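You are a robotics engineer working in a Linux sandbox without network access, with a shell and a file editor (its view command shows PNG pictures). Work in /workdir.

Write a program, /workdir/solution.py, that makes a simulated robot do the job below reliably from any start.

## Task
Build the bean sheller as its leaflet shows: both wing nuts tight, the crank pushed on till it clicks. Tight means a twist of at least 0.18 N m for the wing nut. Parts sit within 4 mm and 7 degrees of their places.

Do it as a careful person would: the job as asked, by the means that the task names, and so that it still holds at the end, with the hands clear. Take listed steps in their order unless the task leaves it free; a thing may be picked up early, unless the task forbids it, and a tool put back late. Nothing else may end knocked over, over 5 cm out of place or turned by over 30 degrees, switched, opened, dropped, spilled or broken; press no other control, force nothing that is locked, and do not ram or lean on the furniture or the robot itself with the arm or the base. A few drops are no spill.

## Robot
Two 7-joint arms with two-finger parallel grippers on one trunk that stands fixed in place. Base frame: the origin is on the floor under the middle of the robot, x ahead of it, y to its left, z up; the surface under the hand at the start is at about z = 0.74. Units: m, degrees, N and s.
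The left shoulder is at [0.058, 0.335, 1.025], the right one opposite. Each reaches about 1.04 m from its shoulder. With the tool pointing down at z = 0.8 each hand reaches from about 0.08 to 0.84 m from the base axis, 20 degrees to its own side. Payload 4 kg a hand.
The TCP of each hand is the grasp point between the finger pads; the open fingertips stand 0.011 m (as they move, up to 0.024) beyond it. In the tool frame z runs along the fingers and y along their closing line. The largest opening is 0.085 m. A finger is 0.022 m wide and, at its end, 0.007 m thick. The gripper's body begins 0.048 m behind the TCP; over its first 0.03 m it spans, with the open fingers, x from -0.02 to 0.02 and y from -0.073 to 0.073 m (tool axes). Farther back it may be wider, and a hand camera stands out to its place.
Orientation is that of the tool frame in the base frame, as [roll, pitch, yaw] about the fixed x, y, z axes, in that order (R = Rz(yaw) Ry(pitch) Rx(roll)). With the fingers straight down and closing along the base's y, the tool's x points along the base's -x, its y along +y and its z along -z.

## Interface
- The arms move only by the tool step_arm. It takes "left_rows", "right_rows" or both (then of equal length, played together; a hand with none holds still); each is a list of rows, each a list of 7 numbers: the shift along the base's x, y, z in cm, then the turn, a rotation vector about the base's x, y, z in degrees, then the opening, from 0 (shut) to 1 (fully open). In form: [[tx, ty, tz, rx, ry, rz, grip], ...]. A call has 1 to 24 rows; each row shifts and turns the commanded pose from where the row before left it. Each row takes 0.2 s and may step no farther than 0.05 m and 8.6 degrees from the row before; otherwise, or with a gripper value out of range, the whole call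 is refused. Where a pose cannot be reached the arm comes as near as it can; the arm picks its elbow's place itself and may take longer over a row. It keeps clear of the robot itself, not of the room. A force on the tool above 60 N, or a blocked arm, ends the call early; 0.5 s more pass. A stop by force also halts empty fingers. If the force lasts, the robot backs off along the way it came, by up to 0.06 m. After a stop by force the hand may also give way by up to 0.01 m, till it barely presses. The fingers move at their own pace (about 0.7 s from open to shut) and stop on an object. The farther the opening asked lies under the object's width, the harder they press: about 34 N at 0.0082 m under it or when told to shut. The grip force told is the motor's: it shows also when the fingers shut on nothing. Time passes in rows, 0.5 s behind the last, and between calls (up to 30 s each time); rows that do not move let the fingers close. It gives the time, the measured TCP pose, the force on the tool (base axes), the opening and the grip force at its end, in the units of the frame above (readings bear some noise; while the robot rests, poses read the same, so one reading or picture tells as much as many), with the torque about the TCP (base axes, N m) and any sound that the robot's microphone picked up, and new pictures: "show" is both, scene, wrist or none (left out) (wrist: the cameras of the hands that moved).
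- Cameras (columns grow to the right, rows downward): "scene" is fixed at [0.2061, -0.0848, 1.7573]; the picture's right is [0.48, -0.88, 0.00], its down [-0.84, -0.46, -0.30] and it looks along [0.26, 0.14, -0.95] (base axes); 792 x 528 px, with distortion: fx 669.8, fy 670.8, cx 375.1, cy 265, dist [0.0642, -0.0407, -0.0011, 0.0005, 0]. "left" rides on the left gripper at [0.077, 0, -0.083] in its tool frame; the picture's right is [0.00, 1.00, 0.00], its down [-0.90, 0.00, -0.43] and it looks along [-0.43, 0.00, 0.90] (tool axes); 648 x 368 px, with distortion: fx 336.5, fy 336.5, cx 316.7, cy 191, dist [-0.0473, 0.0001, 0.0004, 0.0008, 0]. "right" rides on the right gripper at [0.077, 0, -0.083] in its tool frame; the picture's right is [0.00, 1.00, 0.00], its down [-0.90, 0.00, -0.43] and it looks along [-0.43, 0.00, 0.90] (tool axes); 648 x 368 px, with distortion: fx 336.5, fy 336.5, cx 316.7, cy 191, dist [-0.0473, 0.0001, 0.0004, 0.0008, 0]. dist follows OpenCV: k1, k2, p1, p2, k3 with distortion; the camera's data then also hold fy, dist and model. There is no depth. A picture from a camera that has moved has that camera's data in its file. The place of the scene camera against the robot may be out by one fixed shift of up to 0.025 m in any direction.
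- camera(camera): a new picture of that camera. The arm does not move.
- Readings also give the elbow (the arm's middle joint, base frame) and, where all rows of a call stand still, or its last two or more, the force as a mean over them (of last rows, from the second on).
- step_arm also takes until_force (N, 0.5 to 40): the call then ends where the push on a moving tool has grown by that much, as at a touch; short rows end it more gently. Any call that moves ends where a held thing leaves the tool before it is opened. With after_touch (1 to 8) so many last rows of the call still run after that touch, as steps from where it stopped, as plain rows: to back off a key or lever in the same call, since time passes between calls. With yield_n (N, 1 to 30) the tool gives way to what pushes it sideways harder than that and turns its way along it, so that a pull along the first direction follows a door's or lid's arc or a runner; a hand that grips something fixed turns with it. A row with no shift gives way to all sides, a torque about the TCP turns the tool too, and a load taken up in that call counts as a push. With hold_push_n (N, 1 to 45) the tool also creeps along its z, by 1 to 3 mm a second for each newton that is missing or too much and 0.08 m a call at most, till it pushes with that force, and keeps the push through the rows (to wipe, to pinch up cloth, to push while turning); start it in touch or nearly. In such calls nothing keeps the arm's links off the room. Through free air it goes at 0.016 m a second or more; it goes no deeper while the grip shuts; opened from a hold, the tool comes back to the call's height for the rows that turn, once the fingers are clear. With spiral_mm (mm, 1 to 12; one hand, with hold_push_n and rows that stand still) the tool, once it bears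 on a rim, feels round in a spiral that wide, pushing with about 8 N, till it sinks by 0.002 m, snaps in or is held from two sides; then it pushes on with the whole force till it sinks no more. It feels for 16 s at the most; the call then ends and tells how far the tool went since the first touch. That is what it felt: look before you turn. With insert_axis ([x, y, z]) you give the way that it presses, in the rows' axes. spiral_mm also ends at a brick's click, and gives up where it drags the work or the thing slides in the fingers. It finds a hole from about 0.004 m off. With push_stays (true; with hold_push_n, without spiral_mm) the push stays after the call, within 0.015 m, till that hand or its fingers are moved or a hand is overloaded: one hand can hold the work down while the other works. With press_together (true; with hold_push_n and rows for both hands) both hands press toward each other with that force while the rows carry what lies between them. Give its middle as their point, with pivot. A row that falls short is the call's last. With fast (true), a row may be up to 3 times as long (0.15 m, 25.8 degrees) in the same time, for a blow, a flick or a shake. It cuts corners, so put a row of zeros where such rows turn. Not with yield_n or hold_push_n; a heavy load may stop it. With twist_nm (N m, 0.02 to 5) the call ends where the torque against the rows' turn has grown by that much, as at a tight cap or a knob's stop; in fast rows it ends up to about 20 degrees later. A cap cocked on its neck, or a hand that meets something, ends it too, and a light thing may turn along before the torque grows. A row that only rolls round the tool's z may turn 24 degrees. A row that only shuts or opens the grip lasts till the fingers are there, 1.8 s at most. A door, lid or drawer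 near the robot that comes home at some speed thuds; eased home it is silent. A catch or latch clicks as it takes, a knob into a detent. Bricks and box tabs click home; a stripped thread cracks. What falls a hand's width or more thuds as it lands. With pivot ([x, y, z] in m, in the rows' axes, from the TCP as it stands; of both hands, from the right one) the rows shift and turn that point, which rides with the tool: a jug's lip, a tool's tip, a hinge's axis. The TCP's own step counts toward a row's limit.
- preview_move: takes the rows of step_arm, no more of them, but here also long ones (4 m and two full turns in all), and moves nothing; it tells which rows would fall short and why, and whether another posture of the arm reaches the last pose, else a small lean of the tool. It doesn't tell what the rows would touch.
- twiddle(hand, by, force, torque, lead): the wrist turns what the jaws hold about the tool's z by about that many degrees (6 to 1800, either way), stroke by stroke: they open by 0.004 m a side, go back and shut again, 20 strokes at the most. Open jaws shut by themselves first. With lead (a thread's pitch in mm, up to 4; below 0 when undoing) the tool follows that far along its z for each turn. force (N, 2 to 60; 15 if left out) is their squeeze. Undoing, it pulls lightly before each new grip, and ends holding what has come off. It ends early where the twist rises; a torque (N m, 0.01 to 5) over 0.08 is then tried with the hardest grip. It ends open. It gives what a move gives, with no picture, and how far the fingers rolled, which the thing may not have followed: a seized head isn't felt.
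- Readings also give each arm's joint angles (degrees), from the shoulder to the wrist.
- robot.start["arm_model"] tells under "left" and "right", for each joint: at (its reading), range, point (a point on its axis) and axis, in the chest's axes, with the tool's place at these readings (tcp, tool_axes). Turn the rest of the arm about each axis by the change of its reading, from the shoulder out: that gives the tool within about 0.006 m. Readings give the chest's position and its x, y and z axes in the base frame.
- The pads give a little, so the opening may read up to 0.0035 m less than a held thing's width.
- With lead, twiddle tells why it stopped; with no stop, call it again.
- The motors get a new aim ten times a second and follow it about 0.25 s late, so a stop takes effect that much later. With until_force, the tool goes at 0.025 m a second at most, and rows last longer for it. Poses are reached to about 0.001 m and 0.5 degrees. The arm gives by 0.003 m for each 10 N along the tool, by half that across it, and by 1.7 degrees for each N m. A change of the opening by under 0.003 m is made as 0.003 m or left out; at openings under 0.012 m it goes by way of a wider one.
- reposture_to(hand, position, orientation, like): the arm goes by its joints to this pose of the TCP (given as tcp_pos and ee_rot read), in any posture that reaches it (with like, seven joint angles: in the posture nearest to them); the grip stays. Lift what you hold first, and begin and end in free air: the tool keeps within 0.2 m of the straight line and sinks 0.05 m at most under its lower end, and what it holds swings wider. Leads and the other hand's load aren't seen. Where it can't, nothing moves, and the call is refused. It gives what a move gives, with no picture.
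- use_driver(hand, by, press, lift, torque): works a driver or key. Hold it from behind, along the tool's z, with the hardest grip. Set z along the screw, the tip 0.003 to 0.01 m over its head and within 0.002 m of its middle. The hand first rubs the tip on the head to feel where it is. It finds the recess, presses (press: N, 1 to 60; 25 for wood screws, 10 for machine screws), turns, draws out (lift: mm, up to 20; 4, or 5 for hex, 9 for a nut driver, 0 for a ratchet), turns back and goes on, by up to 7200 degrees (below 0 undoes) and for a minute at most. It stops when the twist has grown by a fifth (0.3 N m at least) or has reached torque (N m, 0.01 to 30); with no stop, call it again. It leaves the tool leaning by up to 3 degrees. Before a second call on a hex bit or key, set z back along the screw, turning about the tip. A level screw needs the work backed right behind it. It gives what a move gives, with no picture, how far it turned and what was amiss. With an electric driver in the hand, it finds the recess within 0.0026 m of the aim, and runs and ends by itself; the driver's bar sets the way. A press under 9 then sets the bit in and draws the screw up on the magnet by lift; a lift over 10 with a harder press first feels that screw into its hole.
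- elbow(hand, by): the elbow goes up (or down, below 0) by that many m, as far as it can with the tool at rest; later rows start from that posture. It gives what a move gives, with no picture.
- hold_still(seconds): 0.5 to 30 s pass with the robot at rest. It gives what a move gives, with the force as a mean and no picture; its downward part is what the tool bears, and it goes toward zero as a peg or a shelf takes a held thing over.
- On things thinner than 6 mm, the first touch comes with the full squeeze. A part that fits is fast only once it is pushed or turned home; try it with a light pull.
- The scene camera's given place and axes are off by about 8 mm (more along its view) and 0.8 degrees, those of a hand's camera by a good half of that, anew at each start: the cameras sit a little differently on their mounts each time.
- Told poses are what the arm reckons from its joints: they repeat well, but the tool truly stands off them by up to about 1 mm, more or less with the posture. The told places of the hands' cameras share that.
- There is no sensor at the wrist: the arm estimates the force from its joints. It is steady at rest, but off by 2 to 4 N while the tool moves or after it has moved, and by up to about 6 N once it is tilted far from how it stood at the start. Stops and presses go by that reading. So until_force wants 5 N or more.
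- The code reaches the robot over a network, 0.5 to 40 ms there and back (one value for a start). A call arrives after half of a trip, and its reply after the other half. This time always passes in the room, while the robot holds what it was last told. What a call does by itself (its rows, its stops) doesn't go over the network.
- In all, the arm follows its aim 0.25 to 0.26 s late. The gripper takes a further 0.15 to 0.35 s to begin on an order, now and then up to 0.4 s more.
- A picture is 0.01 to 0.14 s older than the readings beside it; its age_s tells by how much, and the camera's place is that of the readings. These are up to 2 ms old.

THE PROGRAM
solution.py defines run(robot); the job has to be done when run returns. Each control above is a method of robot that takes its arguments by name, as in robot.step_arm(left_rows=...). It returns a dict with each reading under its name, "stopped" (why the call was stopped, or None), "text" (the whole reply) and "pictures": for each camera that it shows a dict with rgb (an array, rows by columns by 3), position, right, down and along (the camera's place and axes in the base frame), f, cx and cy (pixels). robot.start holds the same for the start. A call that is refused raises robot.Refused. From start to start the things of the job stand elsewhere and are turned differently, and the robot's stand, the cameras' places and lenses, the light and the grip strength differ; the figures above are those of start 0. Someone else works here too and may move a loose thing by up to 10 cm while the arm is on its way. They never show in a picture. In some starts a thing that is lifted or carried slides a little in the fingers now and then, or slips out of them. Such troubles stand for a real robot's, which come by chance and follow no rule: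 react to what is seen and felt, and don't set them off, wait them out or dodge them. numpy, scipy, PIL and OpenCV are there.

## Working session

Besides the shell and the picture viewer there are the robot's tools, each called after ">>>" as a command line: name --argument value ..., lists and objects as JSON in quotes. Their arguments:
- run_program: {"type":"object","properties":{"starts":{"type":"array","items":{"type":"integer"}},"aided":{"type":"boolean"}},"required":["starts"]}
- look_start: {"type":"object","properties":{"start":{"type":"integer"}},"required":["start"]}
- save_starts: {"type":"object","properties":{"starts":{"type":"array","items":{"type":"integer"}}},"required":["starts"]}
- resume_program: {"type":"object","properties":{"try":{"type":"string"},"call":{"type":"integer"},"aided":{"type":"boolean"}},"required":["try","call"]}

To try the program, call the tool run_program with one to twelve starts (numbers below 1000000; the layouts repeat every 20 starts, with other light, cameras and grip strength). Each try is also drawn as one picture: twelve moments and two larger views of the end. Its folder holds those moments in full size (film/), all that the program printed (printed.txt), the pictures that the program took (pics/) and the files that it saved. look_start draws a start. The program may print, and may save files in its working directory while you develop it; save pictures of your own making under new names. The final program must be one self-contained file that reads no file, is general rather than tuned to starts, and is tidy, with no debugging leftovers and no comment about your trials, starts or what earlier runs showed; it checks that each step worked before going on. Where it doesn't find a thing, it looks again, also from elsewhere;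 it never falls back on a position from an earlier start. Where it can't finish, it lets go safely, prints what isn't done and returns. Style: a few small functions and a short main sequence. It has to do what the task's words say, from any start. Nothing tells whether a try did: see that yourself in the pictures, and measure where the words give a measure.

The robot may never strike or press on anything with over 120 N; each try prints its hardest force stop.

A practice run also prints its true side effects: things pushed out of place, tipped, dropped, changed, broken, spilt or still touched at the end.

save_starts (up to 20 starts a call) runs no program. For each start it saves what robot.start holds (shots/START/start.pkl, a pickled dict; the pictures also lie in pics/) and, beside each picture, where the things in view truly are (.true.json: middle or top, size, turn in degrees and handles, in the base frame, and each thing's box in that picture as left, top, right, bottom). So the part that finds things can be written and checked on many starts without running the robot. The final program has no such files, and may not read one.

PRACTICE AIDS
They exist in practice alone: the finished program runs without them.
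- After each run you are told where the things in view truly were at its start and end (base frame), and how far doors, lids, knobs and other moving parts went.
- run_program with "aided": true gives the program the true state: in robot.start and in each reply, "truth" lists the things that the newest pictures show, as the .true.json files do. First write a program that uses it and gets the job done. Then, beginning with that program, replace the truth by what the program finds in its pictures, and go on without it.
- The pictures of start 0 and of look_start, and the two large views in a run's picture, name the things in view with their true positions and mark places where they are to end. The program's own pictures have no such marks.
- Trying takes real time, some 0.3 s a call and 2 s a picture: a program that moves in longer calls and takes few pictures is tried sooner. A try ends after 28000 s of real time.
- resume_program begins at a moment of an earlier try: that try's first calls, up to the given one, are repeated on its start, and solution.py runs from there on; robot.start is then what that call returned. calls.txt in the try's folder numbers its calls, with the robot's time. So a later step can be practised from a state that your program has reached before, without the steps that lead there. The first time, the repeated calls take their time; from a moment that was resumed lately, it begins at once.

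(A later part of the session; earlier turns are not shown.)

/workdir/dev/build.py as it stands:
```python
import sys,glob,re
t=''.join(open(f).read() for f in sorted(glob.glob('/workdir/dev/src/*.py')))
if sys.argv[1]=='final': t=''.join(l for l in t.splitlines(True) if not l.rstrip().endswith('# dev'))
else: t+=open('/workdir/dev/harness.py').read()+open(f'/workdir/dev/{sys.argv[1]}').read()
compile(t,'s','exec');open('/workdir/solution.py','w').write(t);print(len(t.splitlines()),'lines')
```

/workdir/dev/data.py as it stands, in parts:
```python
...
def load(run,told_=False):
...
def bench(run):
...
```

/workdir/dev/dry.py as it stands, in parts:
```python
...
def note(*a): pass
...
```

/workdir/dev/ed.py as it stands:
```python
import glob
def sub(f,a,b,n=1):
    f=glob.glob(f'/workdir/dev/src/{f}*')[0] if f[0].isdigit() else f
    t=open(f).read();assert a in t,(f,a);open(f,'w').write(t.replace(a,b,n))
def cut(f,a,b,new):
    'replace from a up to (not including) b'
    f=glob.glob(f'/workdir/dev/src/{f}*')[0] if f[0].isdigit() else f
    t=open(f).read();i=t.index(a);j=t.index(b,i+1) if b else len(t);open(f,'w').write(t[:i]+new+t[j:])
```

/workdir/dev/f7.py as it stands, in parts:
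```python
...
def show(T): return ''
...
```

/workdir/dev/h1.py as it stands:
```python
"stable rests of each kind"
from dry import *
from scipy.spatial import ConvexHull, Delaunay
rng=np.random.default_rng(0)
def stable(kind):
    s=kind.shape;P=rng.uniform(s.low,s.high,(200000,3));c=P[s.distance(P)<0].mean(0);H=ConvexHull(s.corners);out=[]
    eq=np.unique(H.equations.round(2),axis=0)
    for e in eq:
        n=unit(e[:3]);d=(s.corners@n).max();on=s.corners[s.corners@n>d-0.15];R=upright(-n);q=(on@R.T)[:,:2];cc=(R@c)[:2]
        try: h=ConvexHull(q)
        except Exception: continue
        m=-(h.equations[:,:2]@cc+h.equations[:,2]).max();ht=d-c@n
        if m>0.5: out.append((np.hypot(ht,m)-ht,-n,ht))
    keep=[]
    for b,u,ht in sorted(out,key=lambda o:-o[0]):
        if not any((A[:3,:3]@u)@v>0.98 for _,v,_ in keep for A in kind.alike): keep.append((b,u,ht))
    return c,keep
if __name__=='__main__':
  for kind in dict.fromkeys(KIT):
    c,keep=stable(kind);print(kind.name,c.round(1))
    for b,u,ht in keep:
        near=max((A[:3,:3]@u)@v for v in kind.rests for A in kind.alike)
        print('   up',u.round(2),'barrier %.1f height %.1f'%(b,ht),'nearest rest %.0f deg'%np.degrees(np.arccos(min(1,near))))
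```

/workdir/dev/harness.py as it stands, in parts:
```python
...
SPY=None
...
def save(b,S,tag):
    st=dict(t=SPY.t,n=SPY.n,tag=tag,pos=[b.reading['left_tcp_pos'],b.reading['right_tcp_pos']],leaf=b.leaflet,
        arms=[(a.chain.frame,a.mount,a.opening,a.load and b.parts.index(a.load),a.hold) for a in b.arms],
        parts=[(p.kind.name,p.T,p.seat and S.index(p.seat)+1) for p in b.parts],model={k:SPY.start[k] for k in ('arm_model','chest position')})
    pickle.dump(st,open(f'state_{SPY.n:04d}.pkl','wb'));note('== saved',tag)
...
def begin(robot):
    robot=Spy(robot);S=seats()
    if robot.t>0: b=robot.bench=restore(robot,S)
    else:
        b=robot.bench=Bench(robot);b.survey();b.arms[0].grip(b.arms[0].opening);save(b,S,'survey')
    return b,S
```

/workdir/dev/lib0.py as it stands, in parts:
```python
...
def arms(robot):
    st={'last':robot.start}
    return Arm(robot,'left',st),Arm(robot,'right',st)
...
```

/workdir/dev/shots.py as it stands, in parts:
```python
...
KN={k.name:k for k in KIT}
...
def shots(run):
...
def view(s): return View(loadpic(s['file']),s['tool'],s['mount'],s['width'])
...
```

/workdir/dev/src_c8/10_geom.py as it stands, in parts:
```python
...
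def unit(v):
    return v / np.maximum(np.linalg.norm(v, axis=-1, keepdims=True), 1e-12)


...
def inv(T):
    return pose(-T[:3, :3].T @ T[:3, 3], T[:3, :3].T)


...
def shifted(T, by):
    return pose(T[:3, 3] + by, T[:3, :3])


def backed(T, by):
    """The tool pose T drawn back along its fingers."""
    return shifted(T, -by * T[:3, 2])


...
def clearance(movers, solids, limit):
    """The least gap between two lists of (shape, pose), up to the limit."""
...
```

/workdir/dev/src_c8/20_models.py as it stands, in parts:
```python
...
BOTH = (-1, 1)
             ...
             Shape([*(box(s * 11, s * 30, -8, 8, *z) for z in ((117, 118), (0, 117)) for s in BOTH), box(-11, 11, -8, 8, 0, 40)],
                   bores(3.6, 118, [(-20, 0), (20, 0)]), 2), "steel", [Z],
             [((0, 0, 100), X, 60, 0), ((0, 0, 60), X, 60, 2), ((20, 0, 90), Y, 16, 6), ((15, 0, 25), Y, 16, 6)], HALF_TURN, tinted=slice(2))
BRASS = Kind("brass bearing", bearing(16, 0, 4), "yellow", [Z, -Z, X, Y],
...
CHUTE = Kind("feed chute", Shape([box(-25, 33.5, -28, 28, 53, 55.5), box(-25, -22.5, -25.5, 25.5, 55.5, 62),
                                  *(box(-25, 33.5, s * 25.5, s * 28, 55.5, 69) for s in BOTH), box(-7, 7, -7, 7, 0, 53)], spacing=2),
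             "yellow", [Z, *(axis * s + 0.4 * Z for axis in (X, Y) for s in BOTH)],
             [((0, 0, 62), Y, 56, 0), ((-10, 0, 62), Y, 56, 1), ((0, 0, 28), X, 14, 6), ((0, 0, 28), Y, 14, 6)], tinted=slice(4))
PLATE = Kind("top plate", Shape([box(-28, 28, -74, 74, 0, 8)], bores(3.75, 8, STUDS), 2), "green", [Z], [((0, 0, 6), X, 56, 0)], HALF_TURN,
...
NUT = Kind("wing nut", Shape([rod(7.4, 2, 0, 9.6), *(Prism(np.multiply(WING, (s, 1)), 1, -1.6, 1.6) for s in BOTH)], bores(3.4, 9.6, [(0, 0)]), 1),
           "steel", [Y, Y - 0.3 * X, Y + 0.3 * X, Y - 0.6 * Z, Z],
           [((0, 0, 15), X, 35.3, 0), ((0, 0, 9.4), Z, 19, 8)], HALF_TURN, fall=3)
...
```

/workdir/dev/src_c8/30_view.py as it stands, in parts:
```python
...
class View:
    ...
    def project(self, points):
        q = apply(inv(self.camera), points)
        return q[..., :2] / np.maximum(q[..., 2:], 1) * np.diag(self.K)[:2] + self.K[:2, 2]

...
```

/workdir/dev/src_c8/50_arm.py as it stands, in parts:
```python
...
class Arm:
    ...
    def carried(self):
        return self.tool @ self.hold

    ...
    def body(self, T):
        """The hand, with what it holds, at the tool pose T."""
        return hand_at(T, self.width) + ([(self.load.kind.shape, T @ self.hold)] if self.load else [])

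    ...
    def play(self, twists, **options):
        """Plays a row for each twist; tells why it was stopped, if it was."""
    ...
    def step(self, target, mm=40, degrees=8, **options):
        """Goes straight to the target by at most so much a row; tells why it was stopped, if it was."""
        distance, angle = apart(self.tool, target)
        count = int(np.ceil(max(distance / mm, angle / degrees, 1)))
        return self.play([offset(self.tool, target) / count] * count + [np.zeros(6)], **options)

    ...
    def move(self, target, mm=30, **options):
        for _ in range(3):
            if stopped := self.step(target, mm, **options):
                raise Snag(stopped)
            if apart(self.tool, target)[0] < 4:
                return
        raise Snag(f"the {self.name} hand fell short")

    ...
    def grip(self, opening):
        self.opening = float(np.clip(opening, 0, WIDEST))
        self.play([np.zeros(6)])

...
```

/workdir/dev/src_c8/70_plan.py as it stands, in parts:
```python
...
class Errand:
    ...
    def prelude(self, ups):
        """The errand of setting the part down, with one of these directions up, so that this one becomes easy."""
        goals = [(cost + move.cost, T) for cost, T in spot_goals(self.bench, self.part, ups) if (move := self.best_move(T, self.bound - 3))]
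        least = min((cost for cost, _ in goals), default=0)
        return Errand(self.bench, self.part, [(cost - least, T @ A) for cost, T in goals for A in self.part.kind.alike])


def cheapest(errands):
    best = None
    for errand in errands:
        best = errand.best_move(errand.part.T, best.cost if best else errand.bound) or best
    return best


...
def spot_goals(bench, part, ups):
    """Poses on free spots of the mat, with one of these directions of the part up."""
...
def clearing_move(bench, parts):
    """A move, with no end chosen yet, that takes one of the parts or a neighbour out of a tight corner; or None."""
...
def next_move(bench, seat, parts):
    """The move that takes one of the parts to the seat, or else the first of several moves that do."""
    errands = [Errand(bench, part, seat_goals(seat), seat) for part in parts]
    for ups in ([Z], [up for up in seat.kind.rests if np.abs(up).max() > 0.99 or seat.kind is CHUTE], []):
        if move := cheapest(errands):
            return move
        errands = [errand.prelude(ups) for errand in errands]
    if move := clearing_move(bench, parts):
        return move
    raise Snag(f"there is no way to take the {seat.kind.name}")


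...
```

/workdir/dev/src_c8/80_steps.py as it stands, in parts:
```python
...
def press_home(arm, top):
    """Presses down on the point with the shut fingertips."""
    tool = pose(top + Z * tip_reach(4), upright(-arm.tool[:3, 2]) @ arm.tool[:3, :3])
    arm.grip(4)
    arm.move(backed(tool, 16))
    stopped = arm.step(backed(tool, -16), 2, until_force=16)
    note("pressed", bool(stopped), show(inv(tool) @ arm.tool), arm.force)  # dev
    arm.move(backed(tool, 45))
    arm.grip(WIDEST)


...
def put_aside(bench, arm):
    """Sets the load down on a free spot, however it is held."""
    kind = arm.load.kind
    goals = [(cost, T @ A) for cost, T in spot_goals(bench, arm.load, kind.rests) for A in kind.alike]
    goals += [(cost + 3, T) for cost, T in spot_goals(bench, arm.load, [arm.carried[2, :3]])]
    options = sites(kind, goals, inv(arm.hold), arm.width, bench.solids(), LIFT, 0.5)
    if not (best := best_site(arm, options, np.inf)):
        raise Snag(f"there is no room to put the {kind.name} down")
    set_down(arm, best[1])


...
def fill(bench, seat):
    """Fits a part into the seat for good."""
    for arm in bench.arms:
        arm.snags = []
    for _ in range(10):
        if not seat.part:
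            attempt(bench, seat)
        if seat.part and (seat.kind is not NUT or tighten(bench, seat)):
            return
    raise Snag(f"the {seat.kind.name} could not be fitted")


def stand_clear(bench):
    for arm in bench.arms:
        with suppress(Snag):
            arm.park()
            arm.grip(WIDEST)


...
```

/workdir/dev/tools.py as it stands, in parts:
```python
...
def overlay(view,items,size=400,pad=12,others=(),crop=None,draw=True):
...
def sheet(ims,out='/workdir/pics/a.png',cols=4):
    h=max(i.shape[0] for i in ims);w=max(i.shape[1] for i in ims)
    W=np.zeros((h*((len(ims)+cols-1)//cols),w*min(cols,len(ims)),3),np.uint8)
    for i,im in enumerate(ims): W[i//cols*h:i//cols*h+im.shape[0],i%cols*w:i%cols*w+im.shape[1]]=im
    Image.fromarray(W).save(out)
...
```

```bash
cd /workdir/dev; cat shots.py; python3 shots.py 025_start49 700 726 m; ls ../runs/025_start49/pics | wc -l
```

```text
from tools import *
src('10','20','30','35',g=globals())
KN={k.name:k for k in KIT}
def show(T): return np.r_[T[:3,3],np.degrees(rotvec(T[:3,:3]))].round(2)
def shots(run):
    run=run if run[0]=='/' else '/workdir/runs/'+run
    S=[];f=open(run+'/shots.pkl','rb')
    while True:
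        try: S.append(pickle.load(f))
        except EOFError: break
    fs=[p for p in sorted(glob.glob(run+'/pics/*t.png'),key=lambda p:int(os.path.basename(p).split('_')[0]))][-len(S):]
    for s,p in zip(S,fs): s['file']=p
    return {s['n']:s for s in S}
def view(s): return View(loadpic(s['file']),s['tool'],s['mount'],s['width'])
def draw(s,k=1.4,model=True,crop=None):
    v=view(s);im=cv2.resize(v.rgb,None,fx=k,fy=k,interpolation=cv2.INTER_CUBIC)
    items=[(BASE,pose())]+[(KN[n].shape,T) for n,T in s['parts']]+([(KN[s['load']].shape,s['tool']@s['hold'])] if s['load'] else [])
    if model:
        for it in items:
            for p in (v.project(v.edge_points(*it,[o for o in items if o is not it])[0])+.5)*k-.5: cv2.circle(im,(int(p[0]*8),int(p[1]*8)),6,(255,0,255),-1,cv2.LINE_AA,3)
    if crop: im=im[int(crop[1]*k):int(crop[3]*k),int(crop[0]*k):int(crop[2]*k)].copy()
    cv2.putText(im,str(s['n']),(5,20),0,.7,(255,255,0),2)
    return im
if __name__=='__main__':
    import sys
    a=sys.argv[1:];model='m' in a;a=[x for x in a if x!='m'];ims=[]
    for x in a:
        if '_' in x: S=shots(x)
        else: ims.append(draw(S[max(n for n in S if n<=int(x))],1.2 if len(a)<7 else .8,model))
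    sheet(ims,cols=2 if len(a)<7 else 3)
434
```

```bash
cd /workdir/dev; cat > z1.py <<'E'
from shots import *
import sys
S=shots(sys.argv[1]);name=sys.argv[2];ims=[]
for n in sys.argv[3:]:
    s=S[max(k for k in S if k<=int(n))];v=view(s);P=[T for k,T in s['parts'] if k==name]+([s['tool']@s['hold']] if s['load']==name else [])
    T=min(P,key=lambda T:np.linalg.norm(v.project(T[:3,3])-(324,184)))
    for d in (False,True): ims.append(overlay(v,[(KN[name].shape,T)],300,25,draw=d));cv2.putText(ims[-1],str(s['n']),(5,20),0,.7,(255,255,0),2)
sheet(ims,cols=4)
E
python3 z1.py 025_start49 "wing nut" 717 724 944 951 975 984; sed -n '718,724p;945,951p' ../runs/025_start49/texts.txt | cut -c1-250
```

```text
719 step_arm right {'until_force': 7} | right joints allow a turn about the tool's z of: [210.0, -220.0] [0.5275, -0.0745, 0.7807] [-0.3, 0.5, 0.7] [-0.02, 0.0, 0.02] 0.0352 0.1
720 step_arm right {} | right joints allow a turn about the tool's z of: [210.0, -220.0] [0.5277, -0.0746, 0.7798] [-0.5, 0.6, 0.3] [-0.02, -0.01, 0.0] 0.0352 0.0
721 step_arm right {} | right joints allow a turn about the tool's z of: [210.0, -220.0] [0.5286, -0.0741, 0.7808] [-1.1, -0.2, -0.3] [0.07, -0.09, -0.01] 0.0352 0.0
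722 step_arm right {} | right joints allow a turn about the tool's z of: [210.0, -220.0] [0.527, -0.0748, 0.78] [0.2, 0.7, 0.5] [-0.04, 0.07, 0.03] 0.0352 0.1
723 step_arm right {} | right joints allow a turn about the tool's z of: [210.0, -220.0] [0.5285, -0.0742, 0.781] [-1.6, -0.6, -0.2] [0.2, -0.18, 0.08] 0.0352 0.2
724 step_arm right {} | right joints allow a turn about the tool's z of: [210.0, -220.0] [0.5296, -0.0738, 0.7832] [-0.8, -0.3, 3.7] [0.18, -0.11, 0.04] 0.0107 3.1
725 camera right {} | taken None None None None None
946 step_arm left {'until_force': 7} | left joints allow a turn about the tool's z of: [260.0, -170.0] [0.4792, -0.0276, 0.7808] [-1.6, 0.2, -0.9] [0.16, -0.23, 0.02] 0.0348 0.0
947 step_arm left {} | left joints allow a turn about the tool's z of: [260.0, -170.0] [0.4789, -0.0269, 0.7802] [-0.4, 0.8, -0.4] [0.08, -0.07, 0.06] 0.0348 0.0
948 step_arm left {} | left joints allow a turn about the tool's z of: [260.0, -170.0] [0.4789, -0.0271, 0.7804] [-0.4, 1.0, -0.5] [0.06, -0.08, 0.06] 0.0348 0.1
949 step_arm left {} | left joints allow a turn about the tool's z of: [260.0, -170.0] [0.4788, -0.0271, 0.7804] [-1.4, 1.1, -1.0] [0.07, -0.17, 0.12] 0.0348 0.1
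950 step_arm left {} | left joints allow a turn about the tool's z of: [250.0, -170.0] [0.4792, -0.0278, 0.7811] [-0.1, 1.6, -1.0] [0.02, -0.04, 0.05] 0.0348 0.1
951 step_arm left {} | left joints allow a turn about the tool's z of: [250.0, -170.0] [0.4799, -0.0286, 0.7833] [-0.3, 0.1, 4.4] [0.04, -0.07, 0.0] 0.0107 18.4
952 camera left {} | taken None None None None None
```

View /workdir/pics/a.png

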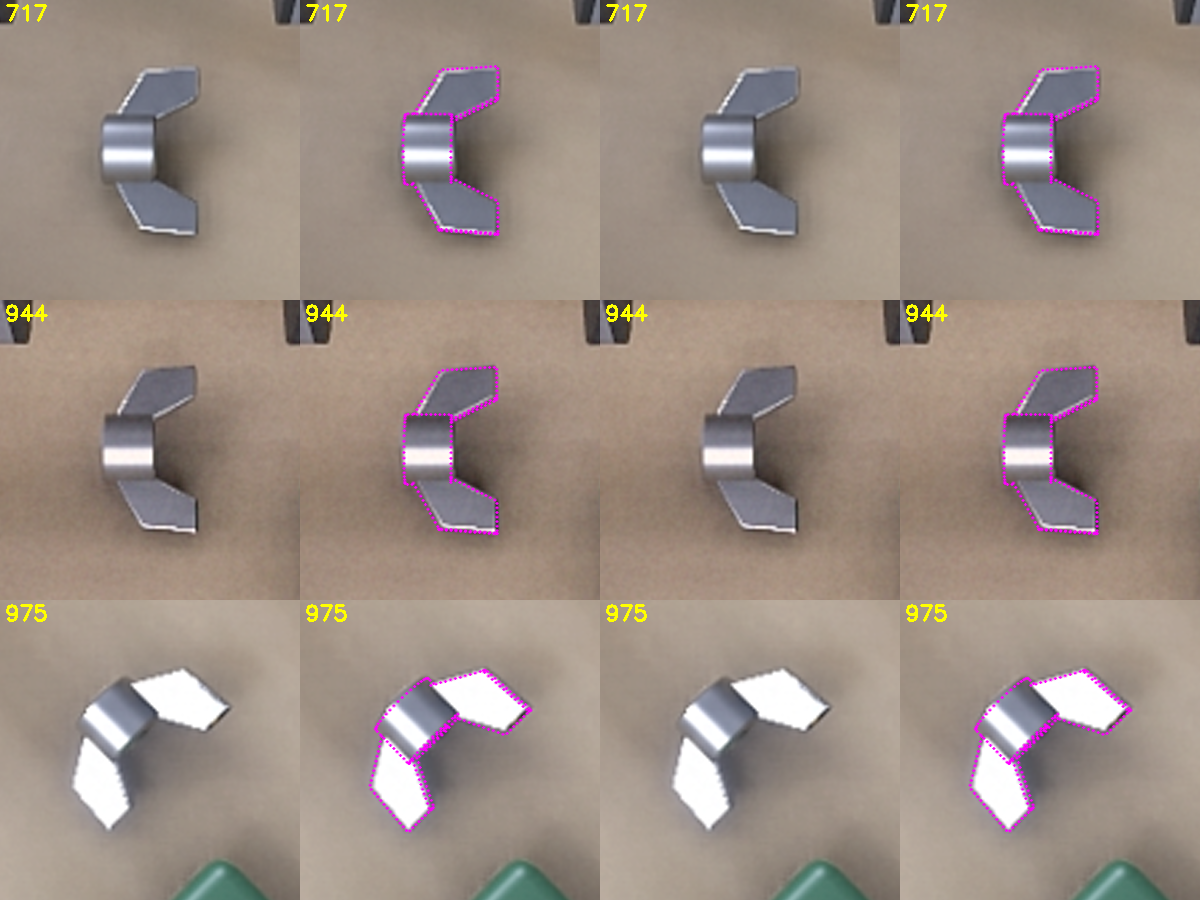

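```bash
cd /workdir/dev; python3 - <<'E'
from ed import *
sub('20','''"steel", [Z],
             [((0, 0, 100), X, 60, 0), ((0, 0, 60), X, 60, 2), ((20, 0, 90), Y, 16, 6), ((15, 0, 25), Y, 16, 6)], HALF_TURN, tinted=slice(2))''',
'''"steel", [Z, Y, X],
             [((0, 0, 100), X, 60, 0), ((0, 0, 60), X, 60, 2), ((0, 4, 75), X, 60, 3), ((20, 0, 90), Y, 16, 6), ((15, 0, 25), Y, 16, 6)],
             HALF_TURN, tinted=slice(2))''')
sub('20','''"yellow", [Z, *(axis * s + 0.4 * Z for axis in (X, Y) for s in BOTH)],
             [((0, 0, 62), Y, 56, 0), ((-10, 0, 62), Y, 56, 1), ((0, 0, 28), X, 14, 6), ((0, 0, 28), Y, 14, 6)], tinted=slice(4))''',
'''"yellow", [Z, -Z, *(axis * s + 0.4 * Z for axis in (X, Y) for s in BOTH)],
             [((0, 0, 62), Y, 56, 0), ((-10, 0, 62), Y, 56, 1), *(((4.25, s * 24, 57), X, 58.5, 3) for s in BOTH),
              ((0, 0, 20), X, 14, 4), ((0, 0, 20), Y, 14, 4)], tinted=slice(4))''')
sub('70','''        """The errand of setting the part down, with one of these directions up, so that this one becomes easy."""
''','''        """The errand of setting the part down, as it lies or with one of these directions up, so that this one becomes easy."""
        ups = [*ups, *(up for up in [self.part.T[2, :3]] if np.max(np.array(ups) @ up) < 0.99)]
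''')
sub('70','''    for ups in ([Z], [up for up in seat.kind.rests if np.abs(up).max() > 0.99 or seat.kind is CHUTE], []):
        if move := cheapest(errands):
            return move
        errands = [errand.prelude(ups) for errand in errands]
    if move := clearing_move(bench, parts):
        return move
''','''    for ups in ([Z], [up for up in seat.kind.rests if np.abs(up).max() > 0.99 or seat.kind is CHUTE]):
        if move := cheapest(errands):
            return move
        errands = [errand.prelude(ups) for errand in errands]
    if move := cheapest(errands) or clearing_move(bench, parts):
        return move
''')
sub('80','''    goals += [(cost + 3, T) for cost, T in spot_goals(bench, arm.load, [arm.carried[2, :3]])]
''','''    goals += [(cost + 3 + z, shifted(T, Z * z)) for cost, T in spot_goals(bench, arm.load, [arm.carried[2, :3]]) for z in (0, 4, 10)]
''')
sub('80','''    arm.move(backed(tool, 16))
    stopped = arm.step(backed(tool, -16), 2, until_force=16)
    note("pressed", bool(stopped), show(inv(tool) @ arm.tool), arm.force)  # dev
''','''    arm.move(backed(tool, 14))
    arm.play([np.zeros(6)] * 12, hold_push_n=26)
    note("pressed", show(inv(tool) @ arm.tool), arm.force)  # dev
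''')
sub('80','''    for _ in range(10):
        if not seat.part:''','''    for _ in range(16):
        if not seat.part:''')
E
OMP_NUM_THREADS=1 timeout 575 python3 k9.py 3 chute frame nut 2>&1 | cut -c1-220
```

```text
ok   feed chute [0. 0. 1.] #0 at [ 34. 402.  20.] yaw 63: l c1 w56 0>0 SEAT 0s
ok   feed chute [0. 0. 1.] #1 at [240. 296.   8.] yaw -18: l c4 w56 15>15 SEAT 1s
ok   feed chute [0. 0. 1.] #2 at [ 45. 390.  20.] yaw 33: l c1 w56 0>0 SEAT 0s
ok   feed chute [-0. -0. -1.] #1000 at [191. 422.   8.] yaw 101: l c22 w14 60>52 [0.9 0.  0.4] 42s | l c12 w56 53>15 SEAT 1s
ok   feed chute [-0. -0. -1.] #1001 at [198. 297.   8.] yaw -40: ROUGH feed chute 2 up [ 0.  0. -1.] | r c24 w58.5 60>52 [ 0.  -0.9  0.4] 45s | l c8 w58.5 23>45 [0. 0. 1.] 4s | l c1 w56 0>0 SEAT 0s
ok   feed chute [-0. -0. -1.] #1002 at [206. 337.   8.] yaw 132: l c21 w14 60>52 [0.9 0.  0.4] 48s | l c16 w56 53>15 SEAT 1s
ok   feed chute [-0.9  0.   0.4] #2000 at [197. 436.  -6.] yaw -64: l c7 w56 53>15 SEAT 2s
ok   feed chute [-0.9  0.   0.4] #2001 at [227. 354.  -6.] yaw -54: l c13 w56 23>45 SEAT 2s
ok   feed chute [-0.9  0.   0.4] #2002 at [ 42. 382.   6.] yaw -142: l c7 w56 53>15 SEAT 1s
ok   feed chute [0.9 0.  0.4] #3000 at [127. 408.   9.] yaw -114: l c6 w56 8>60 [0. 0. 1.] 5s | l c2 w56 0>0 SEAT 1s
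ok   feed chute [0.9 0.  0.4] #3001 at [206. 381.  -3.] yaw -11: l c6 w56 8>60 [0. 0. 1.] 5s | l c2 w56 0>0 SEAT 0s
ok   feed chute [0.9 0.  0.4] #3002 at [160. 374.  -3.] yaw -120: l c12 w56 7>7 [0.9 0.  0.4] 6s | l c12 w56 53>15 SEAT 1s
ok   feed chute [ 0.  -0.9  0.4] #4000 at [183. 436.  -7.] yaw 119: l c9 w58.5 38>30 [0. 0. 1.] 7s | l c1 w56 0>0 SEAT 0s
ok   feed chute [ 0.  -0.9  0.4] #4001 at [ 33. 327.   5.] yaw -25: l c9 w58.5 23>45 [0. 0. 1.] 4s | l c1 w56 0>0 SEAT 0s
ok   feed chute [ 0.  -0.9  0.4] #4002 at [-45. 300.   5.] yaw -69: l c9 w58.5 23>45 [0. 0. 1.] 4s | r c1 w56 0>0 SEAT 0s
ok   feed chute [0.  0.9 0.4] #5000 at [180. 255.  -7.] yaw 175: l c9 w58.5 53>15 [0. 0. 1.] 5s | r c1 w56 0>0 SEAT 0s
ok   feed chute [0.  0.9 0.4] #5001 at [ 36. 396.   5.] yaw -45: l c9 w58.5 38>30 [0. 0. 1.] 3s | r c1 w56 0>0 SEAT 0s
ok   feed chute [0.  0.9 0.4] #5002 at [ 26. 347.   5.] yaw 132: l c9 w58.5 23>45 [0. 0. 1.] 4s | l c2 w56 0>0 SEAT 0s
ok   side frame [0. 0. 1.] #0 at [ 93. 271.  45.] yaw -138: l c2 w60 0>0 SEAT 0s
ok   side frame [0. 0. 1.] #1 at [ 44. 239.  45.] yaw -62: l c7 w16 0>0 SEAT 1s
ok   side frame [0. 0. 1.] #2 at [  8. 218.  45.] yaw -123: l c2 w60 0>0 SEAT 0s
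ok   side frame [0. 1. 0.] #1000 at [ 57. 236.  -6.] yaw 99: ROUGH side frame 0 up [0. 0. 1.] | l c16 w60 0>0 [ 0. -1.  0.] 13s | l c12 w60 45>45 SEAT 1s
ok   side frame [0. 1. 0.] #1001 at [ 60. 268.  -6.] yaw -88: l c19 w60 0>0 [ 0. -1.  0.] 11s | l c15 w60 60>30 SEAT 2s
ok   side frame [0. 1. 0.] #1002 at [ 50. 190.  -6.] yaw 92: ROUGH side frame 4 up [0. 1. 0.] | l c18 w60 30>60 SEAT 3s
ok   side frame [1. 0. 0.] #2000 at [ 16. 315.  16.] yaw 178: l c18 w16 45>45 SEAT 2s
ok   side frame [1. 0. 0.] #2001 at [ 61. 164.  16.] yaw -64: l c21 w16 0>0 [1. 0. 0.] 9s | l c15 w16 60>30 SEAT 1s
ok   side frame [1. 0. 0.] #2002 at [ 65. 244.  16.] yaw -123: l c21 w16 0>0 [1. 0. 0.] 9s | l c15 w16 60>30 SEAT 1s
ok   wing nut [0. 1. 0.] #0 at [ -58. -337.   -7.] yaw 6: r c13 w35.3 45>45 [0. 0. 1.] 3s | l c2 w35.3 0>0 SEAT 1s
ok   wing nut [0. 1. 0.] #1 at [-107. -128.   -7.] yaw -62: l c11 w35.3 45>45 [0. 0. 1.] 2s | l c2 w35.3 0>0 SEAT 1s
ok   wing nut [0. 1. 0.] #2 at [-195. -102.   -7.] yaw 33: r c11 w35.3 45>45 [0. 0. 1.] 1s | l c2 w35.3 0>0 SEAT 1s
ok   wing nut [-0.3  1.   0. ] #1000 at [-110. -111.   -7.] yaw 90: r c16 w35.3 0>0 [-0.3  1.  -0. ] 6s | l c11 w35.3 45>45 [0. 0. 1.] 1s | r c2 w35.3 0>0 SEAT 0s
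ok   wing nut [-0.3  1.   0. ] #1001 at [ -83. -222.   -7.] yaw -34: r c25 w19 2>2 [ 0.3 -1.  -0. ] 6s | l c11 w35.3 45>45 [0. 0. 1.] 1s | l c2 w35.3 0>0 SEAT 0s
ok   wing nut [-0.3  1.   0. ] #1002 at [-132.  -79.   -7.] yaw 148: l c15 w35.3 0>0 [-0.3  1.  -0. ] 6s | l c11 w35.3 45>45 [0. 0. 1.] 1s | l c2 w35.3 0>0 SEAT 1s
ok   wing nut [0.3 1.  0. ] #2000 at [-103. -173.   -7.] yaw 166: r c16 w35.3 0>0 [ 0.3  1.  -0. ] 6s | r c11 w35.3 45>45 [0. 0. 1.] 1s | l c2 w35.3 0>0 SEAT 0s
ok   wing nut [0.3 1.  0. ] #2001 at [-179. -331.   -7.] yaw -30: r c14 w35.3 45>45 [0. 0. 1.] 3s | l c2 w35.3 0>0 SEAT 1s
ok   wing nut [0.3 1.  0. ] #2002 at [-102. -124.   -7.] yaw 38: r c11 w35.3 45>45 [0. 0. 1.] 1s | l c2 w35.3 0>0 SEAT 1s
ok   wing nut [ 0.   0.9 -0.5] #3000 at [-166. -127.   -8.] yaw 70: l c16 w35.3 30>1 [0. 1. 0.] 5s | l c11 w35.3 45>45 [0. 0. 1.] 1s | l c2 w35.3 0>0 SEAT 1s
ok   wing nut [ 0.   0.9 -0.5] #3001 at [   7. -144.   -8.] yaw -101: ROUGH wing nut 4 up [ 0.   0.9 -0.5] | l c14 w35.3 30>1 [0. 1. 0.] 4s | l c11 w35.3 45>45 [0. 0. 1.] 1s | l c2 w35.3 0>0 SEAT 0s
ok   wing nut [ 0.   0.9 -0.5] #3002 at [ -77. -100.   -8.] yaw 150: r c19 w35.3 0>31 [0. 1. 0.] 4s | r c11 w35.3 45>45 [0. 0. 1.] 2s | l c2 w35.3 0>0 SEAT 0s
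ok   wing nut [0. 0. 1.] #4000 at [  32. -312.   -4.] yaw -89: r c2 w35.3 0>0 SEAT 0s
ok   wing nut [0. 0. 1.] #4001 at [-130. -141.   -4.] yaw 20: r c4 w35.3 0>0 SEAT 0s
ok   wing nut [0. 0. 1.] #4002 at [  13. -263.   -4.] yaw 89: r c2 w35.3 0>0 SEAT 0s
```

```bash
cd /workdir/dev; cat > e12.py <<'E'
DROP=dict(p=1.0,kinds=None,stop=99)
_bring=bring;_done=set();_cur=[None]
def bring(arm,site,by):
    key=_cur[0]
    if key not in _done and (DROP['kinds'] is None or arm.load.kind.name in DROP['kinds']):
        _done.add(key);rng=np.random.default_rng(int(SPY.start['left_tcp_pos'][0]*1e4)+key+SPY.n)
        if rng.random()<DROP['p']:
            solids=arm.bench.solids();rise=rng.uniform(0,70);d=unit((site.part[:3,3]-arm.carried[:3,3])*(1,1,0))*rng.uniform(0,20)+Z*rng.uniform(0,8)
            up=shifted(arm.tool,Z*rise)
            if min(clearance(arm.body(shifted(up,d*k)),solids,8) for k in (1,2,3,4))<8: d=Z*5.
            arm.move(up);old=arm.opening;arm.opening=min(85,arm.width+14);note('INJECT',arm.load.kind.name,'at',arm.carried[:3,3].round(),'v',d.round())
            try: arm.play([np.r_[d,0,0,0]]*4+[np.zeros(6)])
            except Snag: pass
            arm.grip(old)
    _bring(arm,site,by)
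def run(robot):
    b,S=begin(robot)
    try:
        for i,seat in enumerate(S[:DROP['stop']]):
            if seat.part and not (seat.kind is NUT and seat.part.T[2,3]>129): continue
            _cur[0]=i;fill(b,seat);b.arms[0].grip(b.arms[0].opening);save(b,S,f'{i} {seat.kind.name}')
        print('DONE')
    except Snag as e: print('snag',e);note('FATAL',e)
    stand_clear(b)
    print('cpu',time.process_time(),'sim',SPY.t,'calls',SPY.n)
E
sed 's/stop=99/stop=2/' e12.py > e13.py; python3 build.py e13.py
```

```text
1996 lines
```

>>> run_program --starts '[62,64,67]' --aided true

```text
start 62: the program ran to its end; ended at 1254 s after 313 calls; force stops 0; side effects: none; picture: runs/026_start62/film.png
truly, at the start (base frame, m): side frame middle [0.623, 0.28, 0.811], turned -90.0 degrees; brass bearing middle [0.581, -0.114, 0.76], turned -174.0 degrees; white bearing middle [0.652, -0.159, 0.767], turned 59.0 degrees; black bearing middle [0.716, -0.155, 0.752], turned 50.0 degrees; red buffer middle [0.733, -0.274, 0.748], turned -46.0 degrees; side frame middle [0.623, 0.34, 0.811], turned -90.0 degrees; brass bearing middle [0.625, -0.044, 0.76], turned 43.0 degrees; white bearing middle [0.672, -0.236, 0.767], turned 121.0 degrees; black bearing middle [0.591, -0.207, 0.764], turned -108.0 degrees; red buffer middle [0.632, -0.256, 0.76], turned -174.0 degrees; black roller middle [0.527, 0.397, 0.772], turned 0.0 degrees; white roller middle [0.457, 0.386, 0.772], turned 0.0 degrees; feed chute middle [0.626, 0.485, 0.786], turned -90.0 degrees; gear guard middle [0.745, 0.4, 0.762], turned -89.0 degrees; top plate middle [0.383, 0.385, 0.765], turned -90.0 degrees; pod pan middle [0.355, 0.025, 0.765], turned 42.0 degrees
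truly, at the end (base frame, m): side frame middle [0.55, 0.029, 0.825], turned -90.0 degrees; brass bearing middle [0.579, -0.113, 0.76], turned -174.0 degrees; white bearing middle [0.65, -0.157, 0.767], turned 60.0 degrees; black bearing middle [0.716, -0.155, 0.752], turned 50.0 degrees; red buffer middle [0.733, -0.274, 0.748], turned -46.0 degrees; side frame middle [0.548, 0.152, 0.825], turned 91.0 degrees; brass bearing middle [0.622, -0.043, 0.76], turned 43.0 degrees; white bearing middle [0.671, -0.234, 0.767], turned 122.0 degrees; black bearing middle [0.59, -0.206, 0.764], turned -107.0 degrees; red buffer middle [0.631, -0.254, 0.76], turned -174.0 degrees; black roller middle [0.521, 0.398, 0.772], turned 0.0 degrees; white roller middle [0.451, 0.386, 0.772], turned 0.0 degrees; feed chute middle [0.619, 0.486, 0.786], turned -89.0 degrees; gear guard middle [0.745, 0.4, 0.762], turned -89.0 degrees; top plate middle [0.376, 0.384, 0.765], turned -89.0 degrees; pod pan middle [0.352, 0.024, 0.765], turned 42.0 degrees
DONE
cpu 274.938969134 sim 1254.5 calls 313

start 64: the program ran to its end; ended at 630 s after 211 calls; force stops 0; side effects: none; picture: runs/026_start64/film.png
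truly, at the start (base frame, m): side frame middle [0.573, 0.13, 0.811], turned -90.0 degrees; brass bearing middle [0.643, -0.396, 0.754], turned -119.0 degrees; white bearing middle [0.594, -0.18, 0.767], turned -40.0 degrees; black bearing middle [0.588, -0.365, 0.764], turned -90.0 degrees; red buffer middle [0.596, -0.409, 0.76], turned -104.0 degrees; side frame middle [0.573, 0.19, 0.811], turned -90.0 degrees; brass bearing middle [0.646, -0.318, 0.748], turned 22.0 degrees; white bearing middle [0.543, -0.232, 0.767], turned -56.0 degrees; black bearing middle [0.544, -0.385, 0.764], turned 96.0 degrees; red buffer middle [0.591, -0.259, 0.76], turned -165.0 degrees; black roller middle [0.478, 0.247, 0.772], turned 0.0 degrees; white roller middle [0.408, 0.236, 0.772], turned 0.0 degrees; feed chute middle [0.643, 0.335, 0.774], turned -147.0 degrees; gear guard middle [0.652, 0.225, 0.795], turned -27.0 degrees; top plate middle [0.333, 0.235, 0.765], turned -90.0 degrees; pod pan middle [0.344, -0.099, 0.765], turned 25.0 degrees
truly, at the end (base frame, m): side frame middle [0.503, -0.122, 0.825], turned 90.0 degrees; brass bearing middle [0.644, -0.396, 0.754], turned -119.0 degrees; white bearing middle [0.594, -0.18, 0.767], turned -40.0 degrees; black bearing middle [0.588, -0.365, 0.764], turned -90.0 degrees; red buffer middle [0.596, -0.409, 0.76], turned -104.0 degrees; side frame middle [0.502, 0.002, 0.825], turned -90.0 degrees; brass bearing middle [0.646, -0.318, 0.748], turned 22.0 degrees; white bearing middle [0.543, -0.232, 0.767], turned -56.0 degrees; black bearing middle [0.544, -0.385, 0.764], turned 96.0 degrees; red buffer middle [0.591, -0.259, 0.76], turned -165.0 degrees; black roller middle [0.478, 0.247, 0.772], turned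 0.0 degrees; white roller middle [0.408, 0.236, 0.772], turned 0.0 degrees; feed chute middle [0.643, 0.335, 0.774], turned -147.0 degrees; gear guard middle [0.652, 0.225, 0.795], turned -27.0 degrees; top plate middle [0.333, 0.235, 0.765], turned -90.0 degrees; pod pan middle [0.344, -0.099, 0.765], turned 25.0 degrees
DONE
cpu 108.808006451 sim 629.7 calls 211

start 67: the program ran to its end; ended at 1440 s after 325 calls; force stops 0; side effects: none; picture: runs/026_start67/film.png
truly, at the start (base frame, m): side frame middle [0.573, 0.13, 0.811], turned -90.0 degrees; brass bearing middle [0.638, -0.298, 0.756], turned -127.0 degrees; white bearing middle [0.561, -0.261, 0.767], turned -114.0 degrees; black bearing middle [0.626, -0.375, 0.764], turned 150.0 degrees; red buffer middle [0.686, -0.347, 0.748], turned 127.0 degrees; side frame middle [0.573, 0.19, 0.811], turned -90.0 degrees; brass bearing middle [0.551, -0.203, 0.76], turned 126.0 degrees; white bearing middle [0.687, -0.42, 0.755], turned -46.0 degrees; black bearing middle [0.526, -0.365, 0.764], turned -90.0 degrees; red buffer middle [0.52, -0.412, 0.76], turned -100.0 degrees; black roller middle [0.477, 0.247, 0.772], turned 0.0 degrees; white roller middle [0.407, 0.236, 0.772], turned 0.0 degrees; feed chute middle [0.576, 0.335, 0.786], turned -90.0 degrees; gear guard middle [0.649, 0.262, 0.795], turned 13.0 degrees; top plate middle [0.333, 0.235, 0.765], turned -90.0 degrees; pod pan middle [0.301, -0.009, 0.765], turned -90.0 degrees
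truly, at the end (base frame, m): side frame middle [0.503, 0.002, 0.825], turned -90.0 degrees; brass bearing middle [0.638, -0.298, 0.756], turned -128.0 degrees; white bearing middle [0.561, -0.261, 0.767], turned -114.0 degrees; black bearing middle [0.626, -0.375, 0.764], turned 150.0 degrees; red buffer middle [0.686, -0.347, 0.748], turned 127.0 degrees; side frame middle [0.574, 0.163, 0.812], turned -90.0 degrees; brass bearing middle [0.551, -0.203, 0.76], turned 126.0 degrees; white bearing middle [0.687, -0.42, 0.755], turned -46.0 degrees; black bearing middle [0.526, -0.365, 0.764], turned -90.0 degrees; red buffer middle [0.52, -0.412, 0.76], turned -100.0 degrees; black roller middle [0.477, 0.247, 0.772], turned 0.0 degrees; white roller middle [0.407, 0.236, 0.772], turned 0.0 degrees; feed chute middle [0.576, 0.335, 0.786], turned -90.0 degrees; gear guard middle [0.649, 0.262, 0.795], turned 13.0 degrees; top plate middle [0.333, 0.235, 0.765], turned -90.0 degrees; pod pan middle [0.301, -0.009, 0.765], turned -90.0 degrees
snag the side frame cannot be found
cpu 344.922401865 sim 1440.0 calls 325
```

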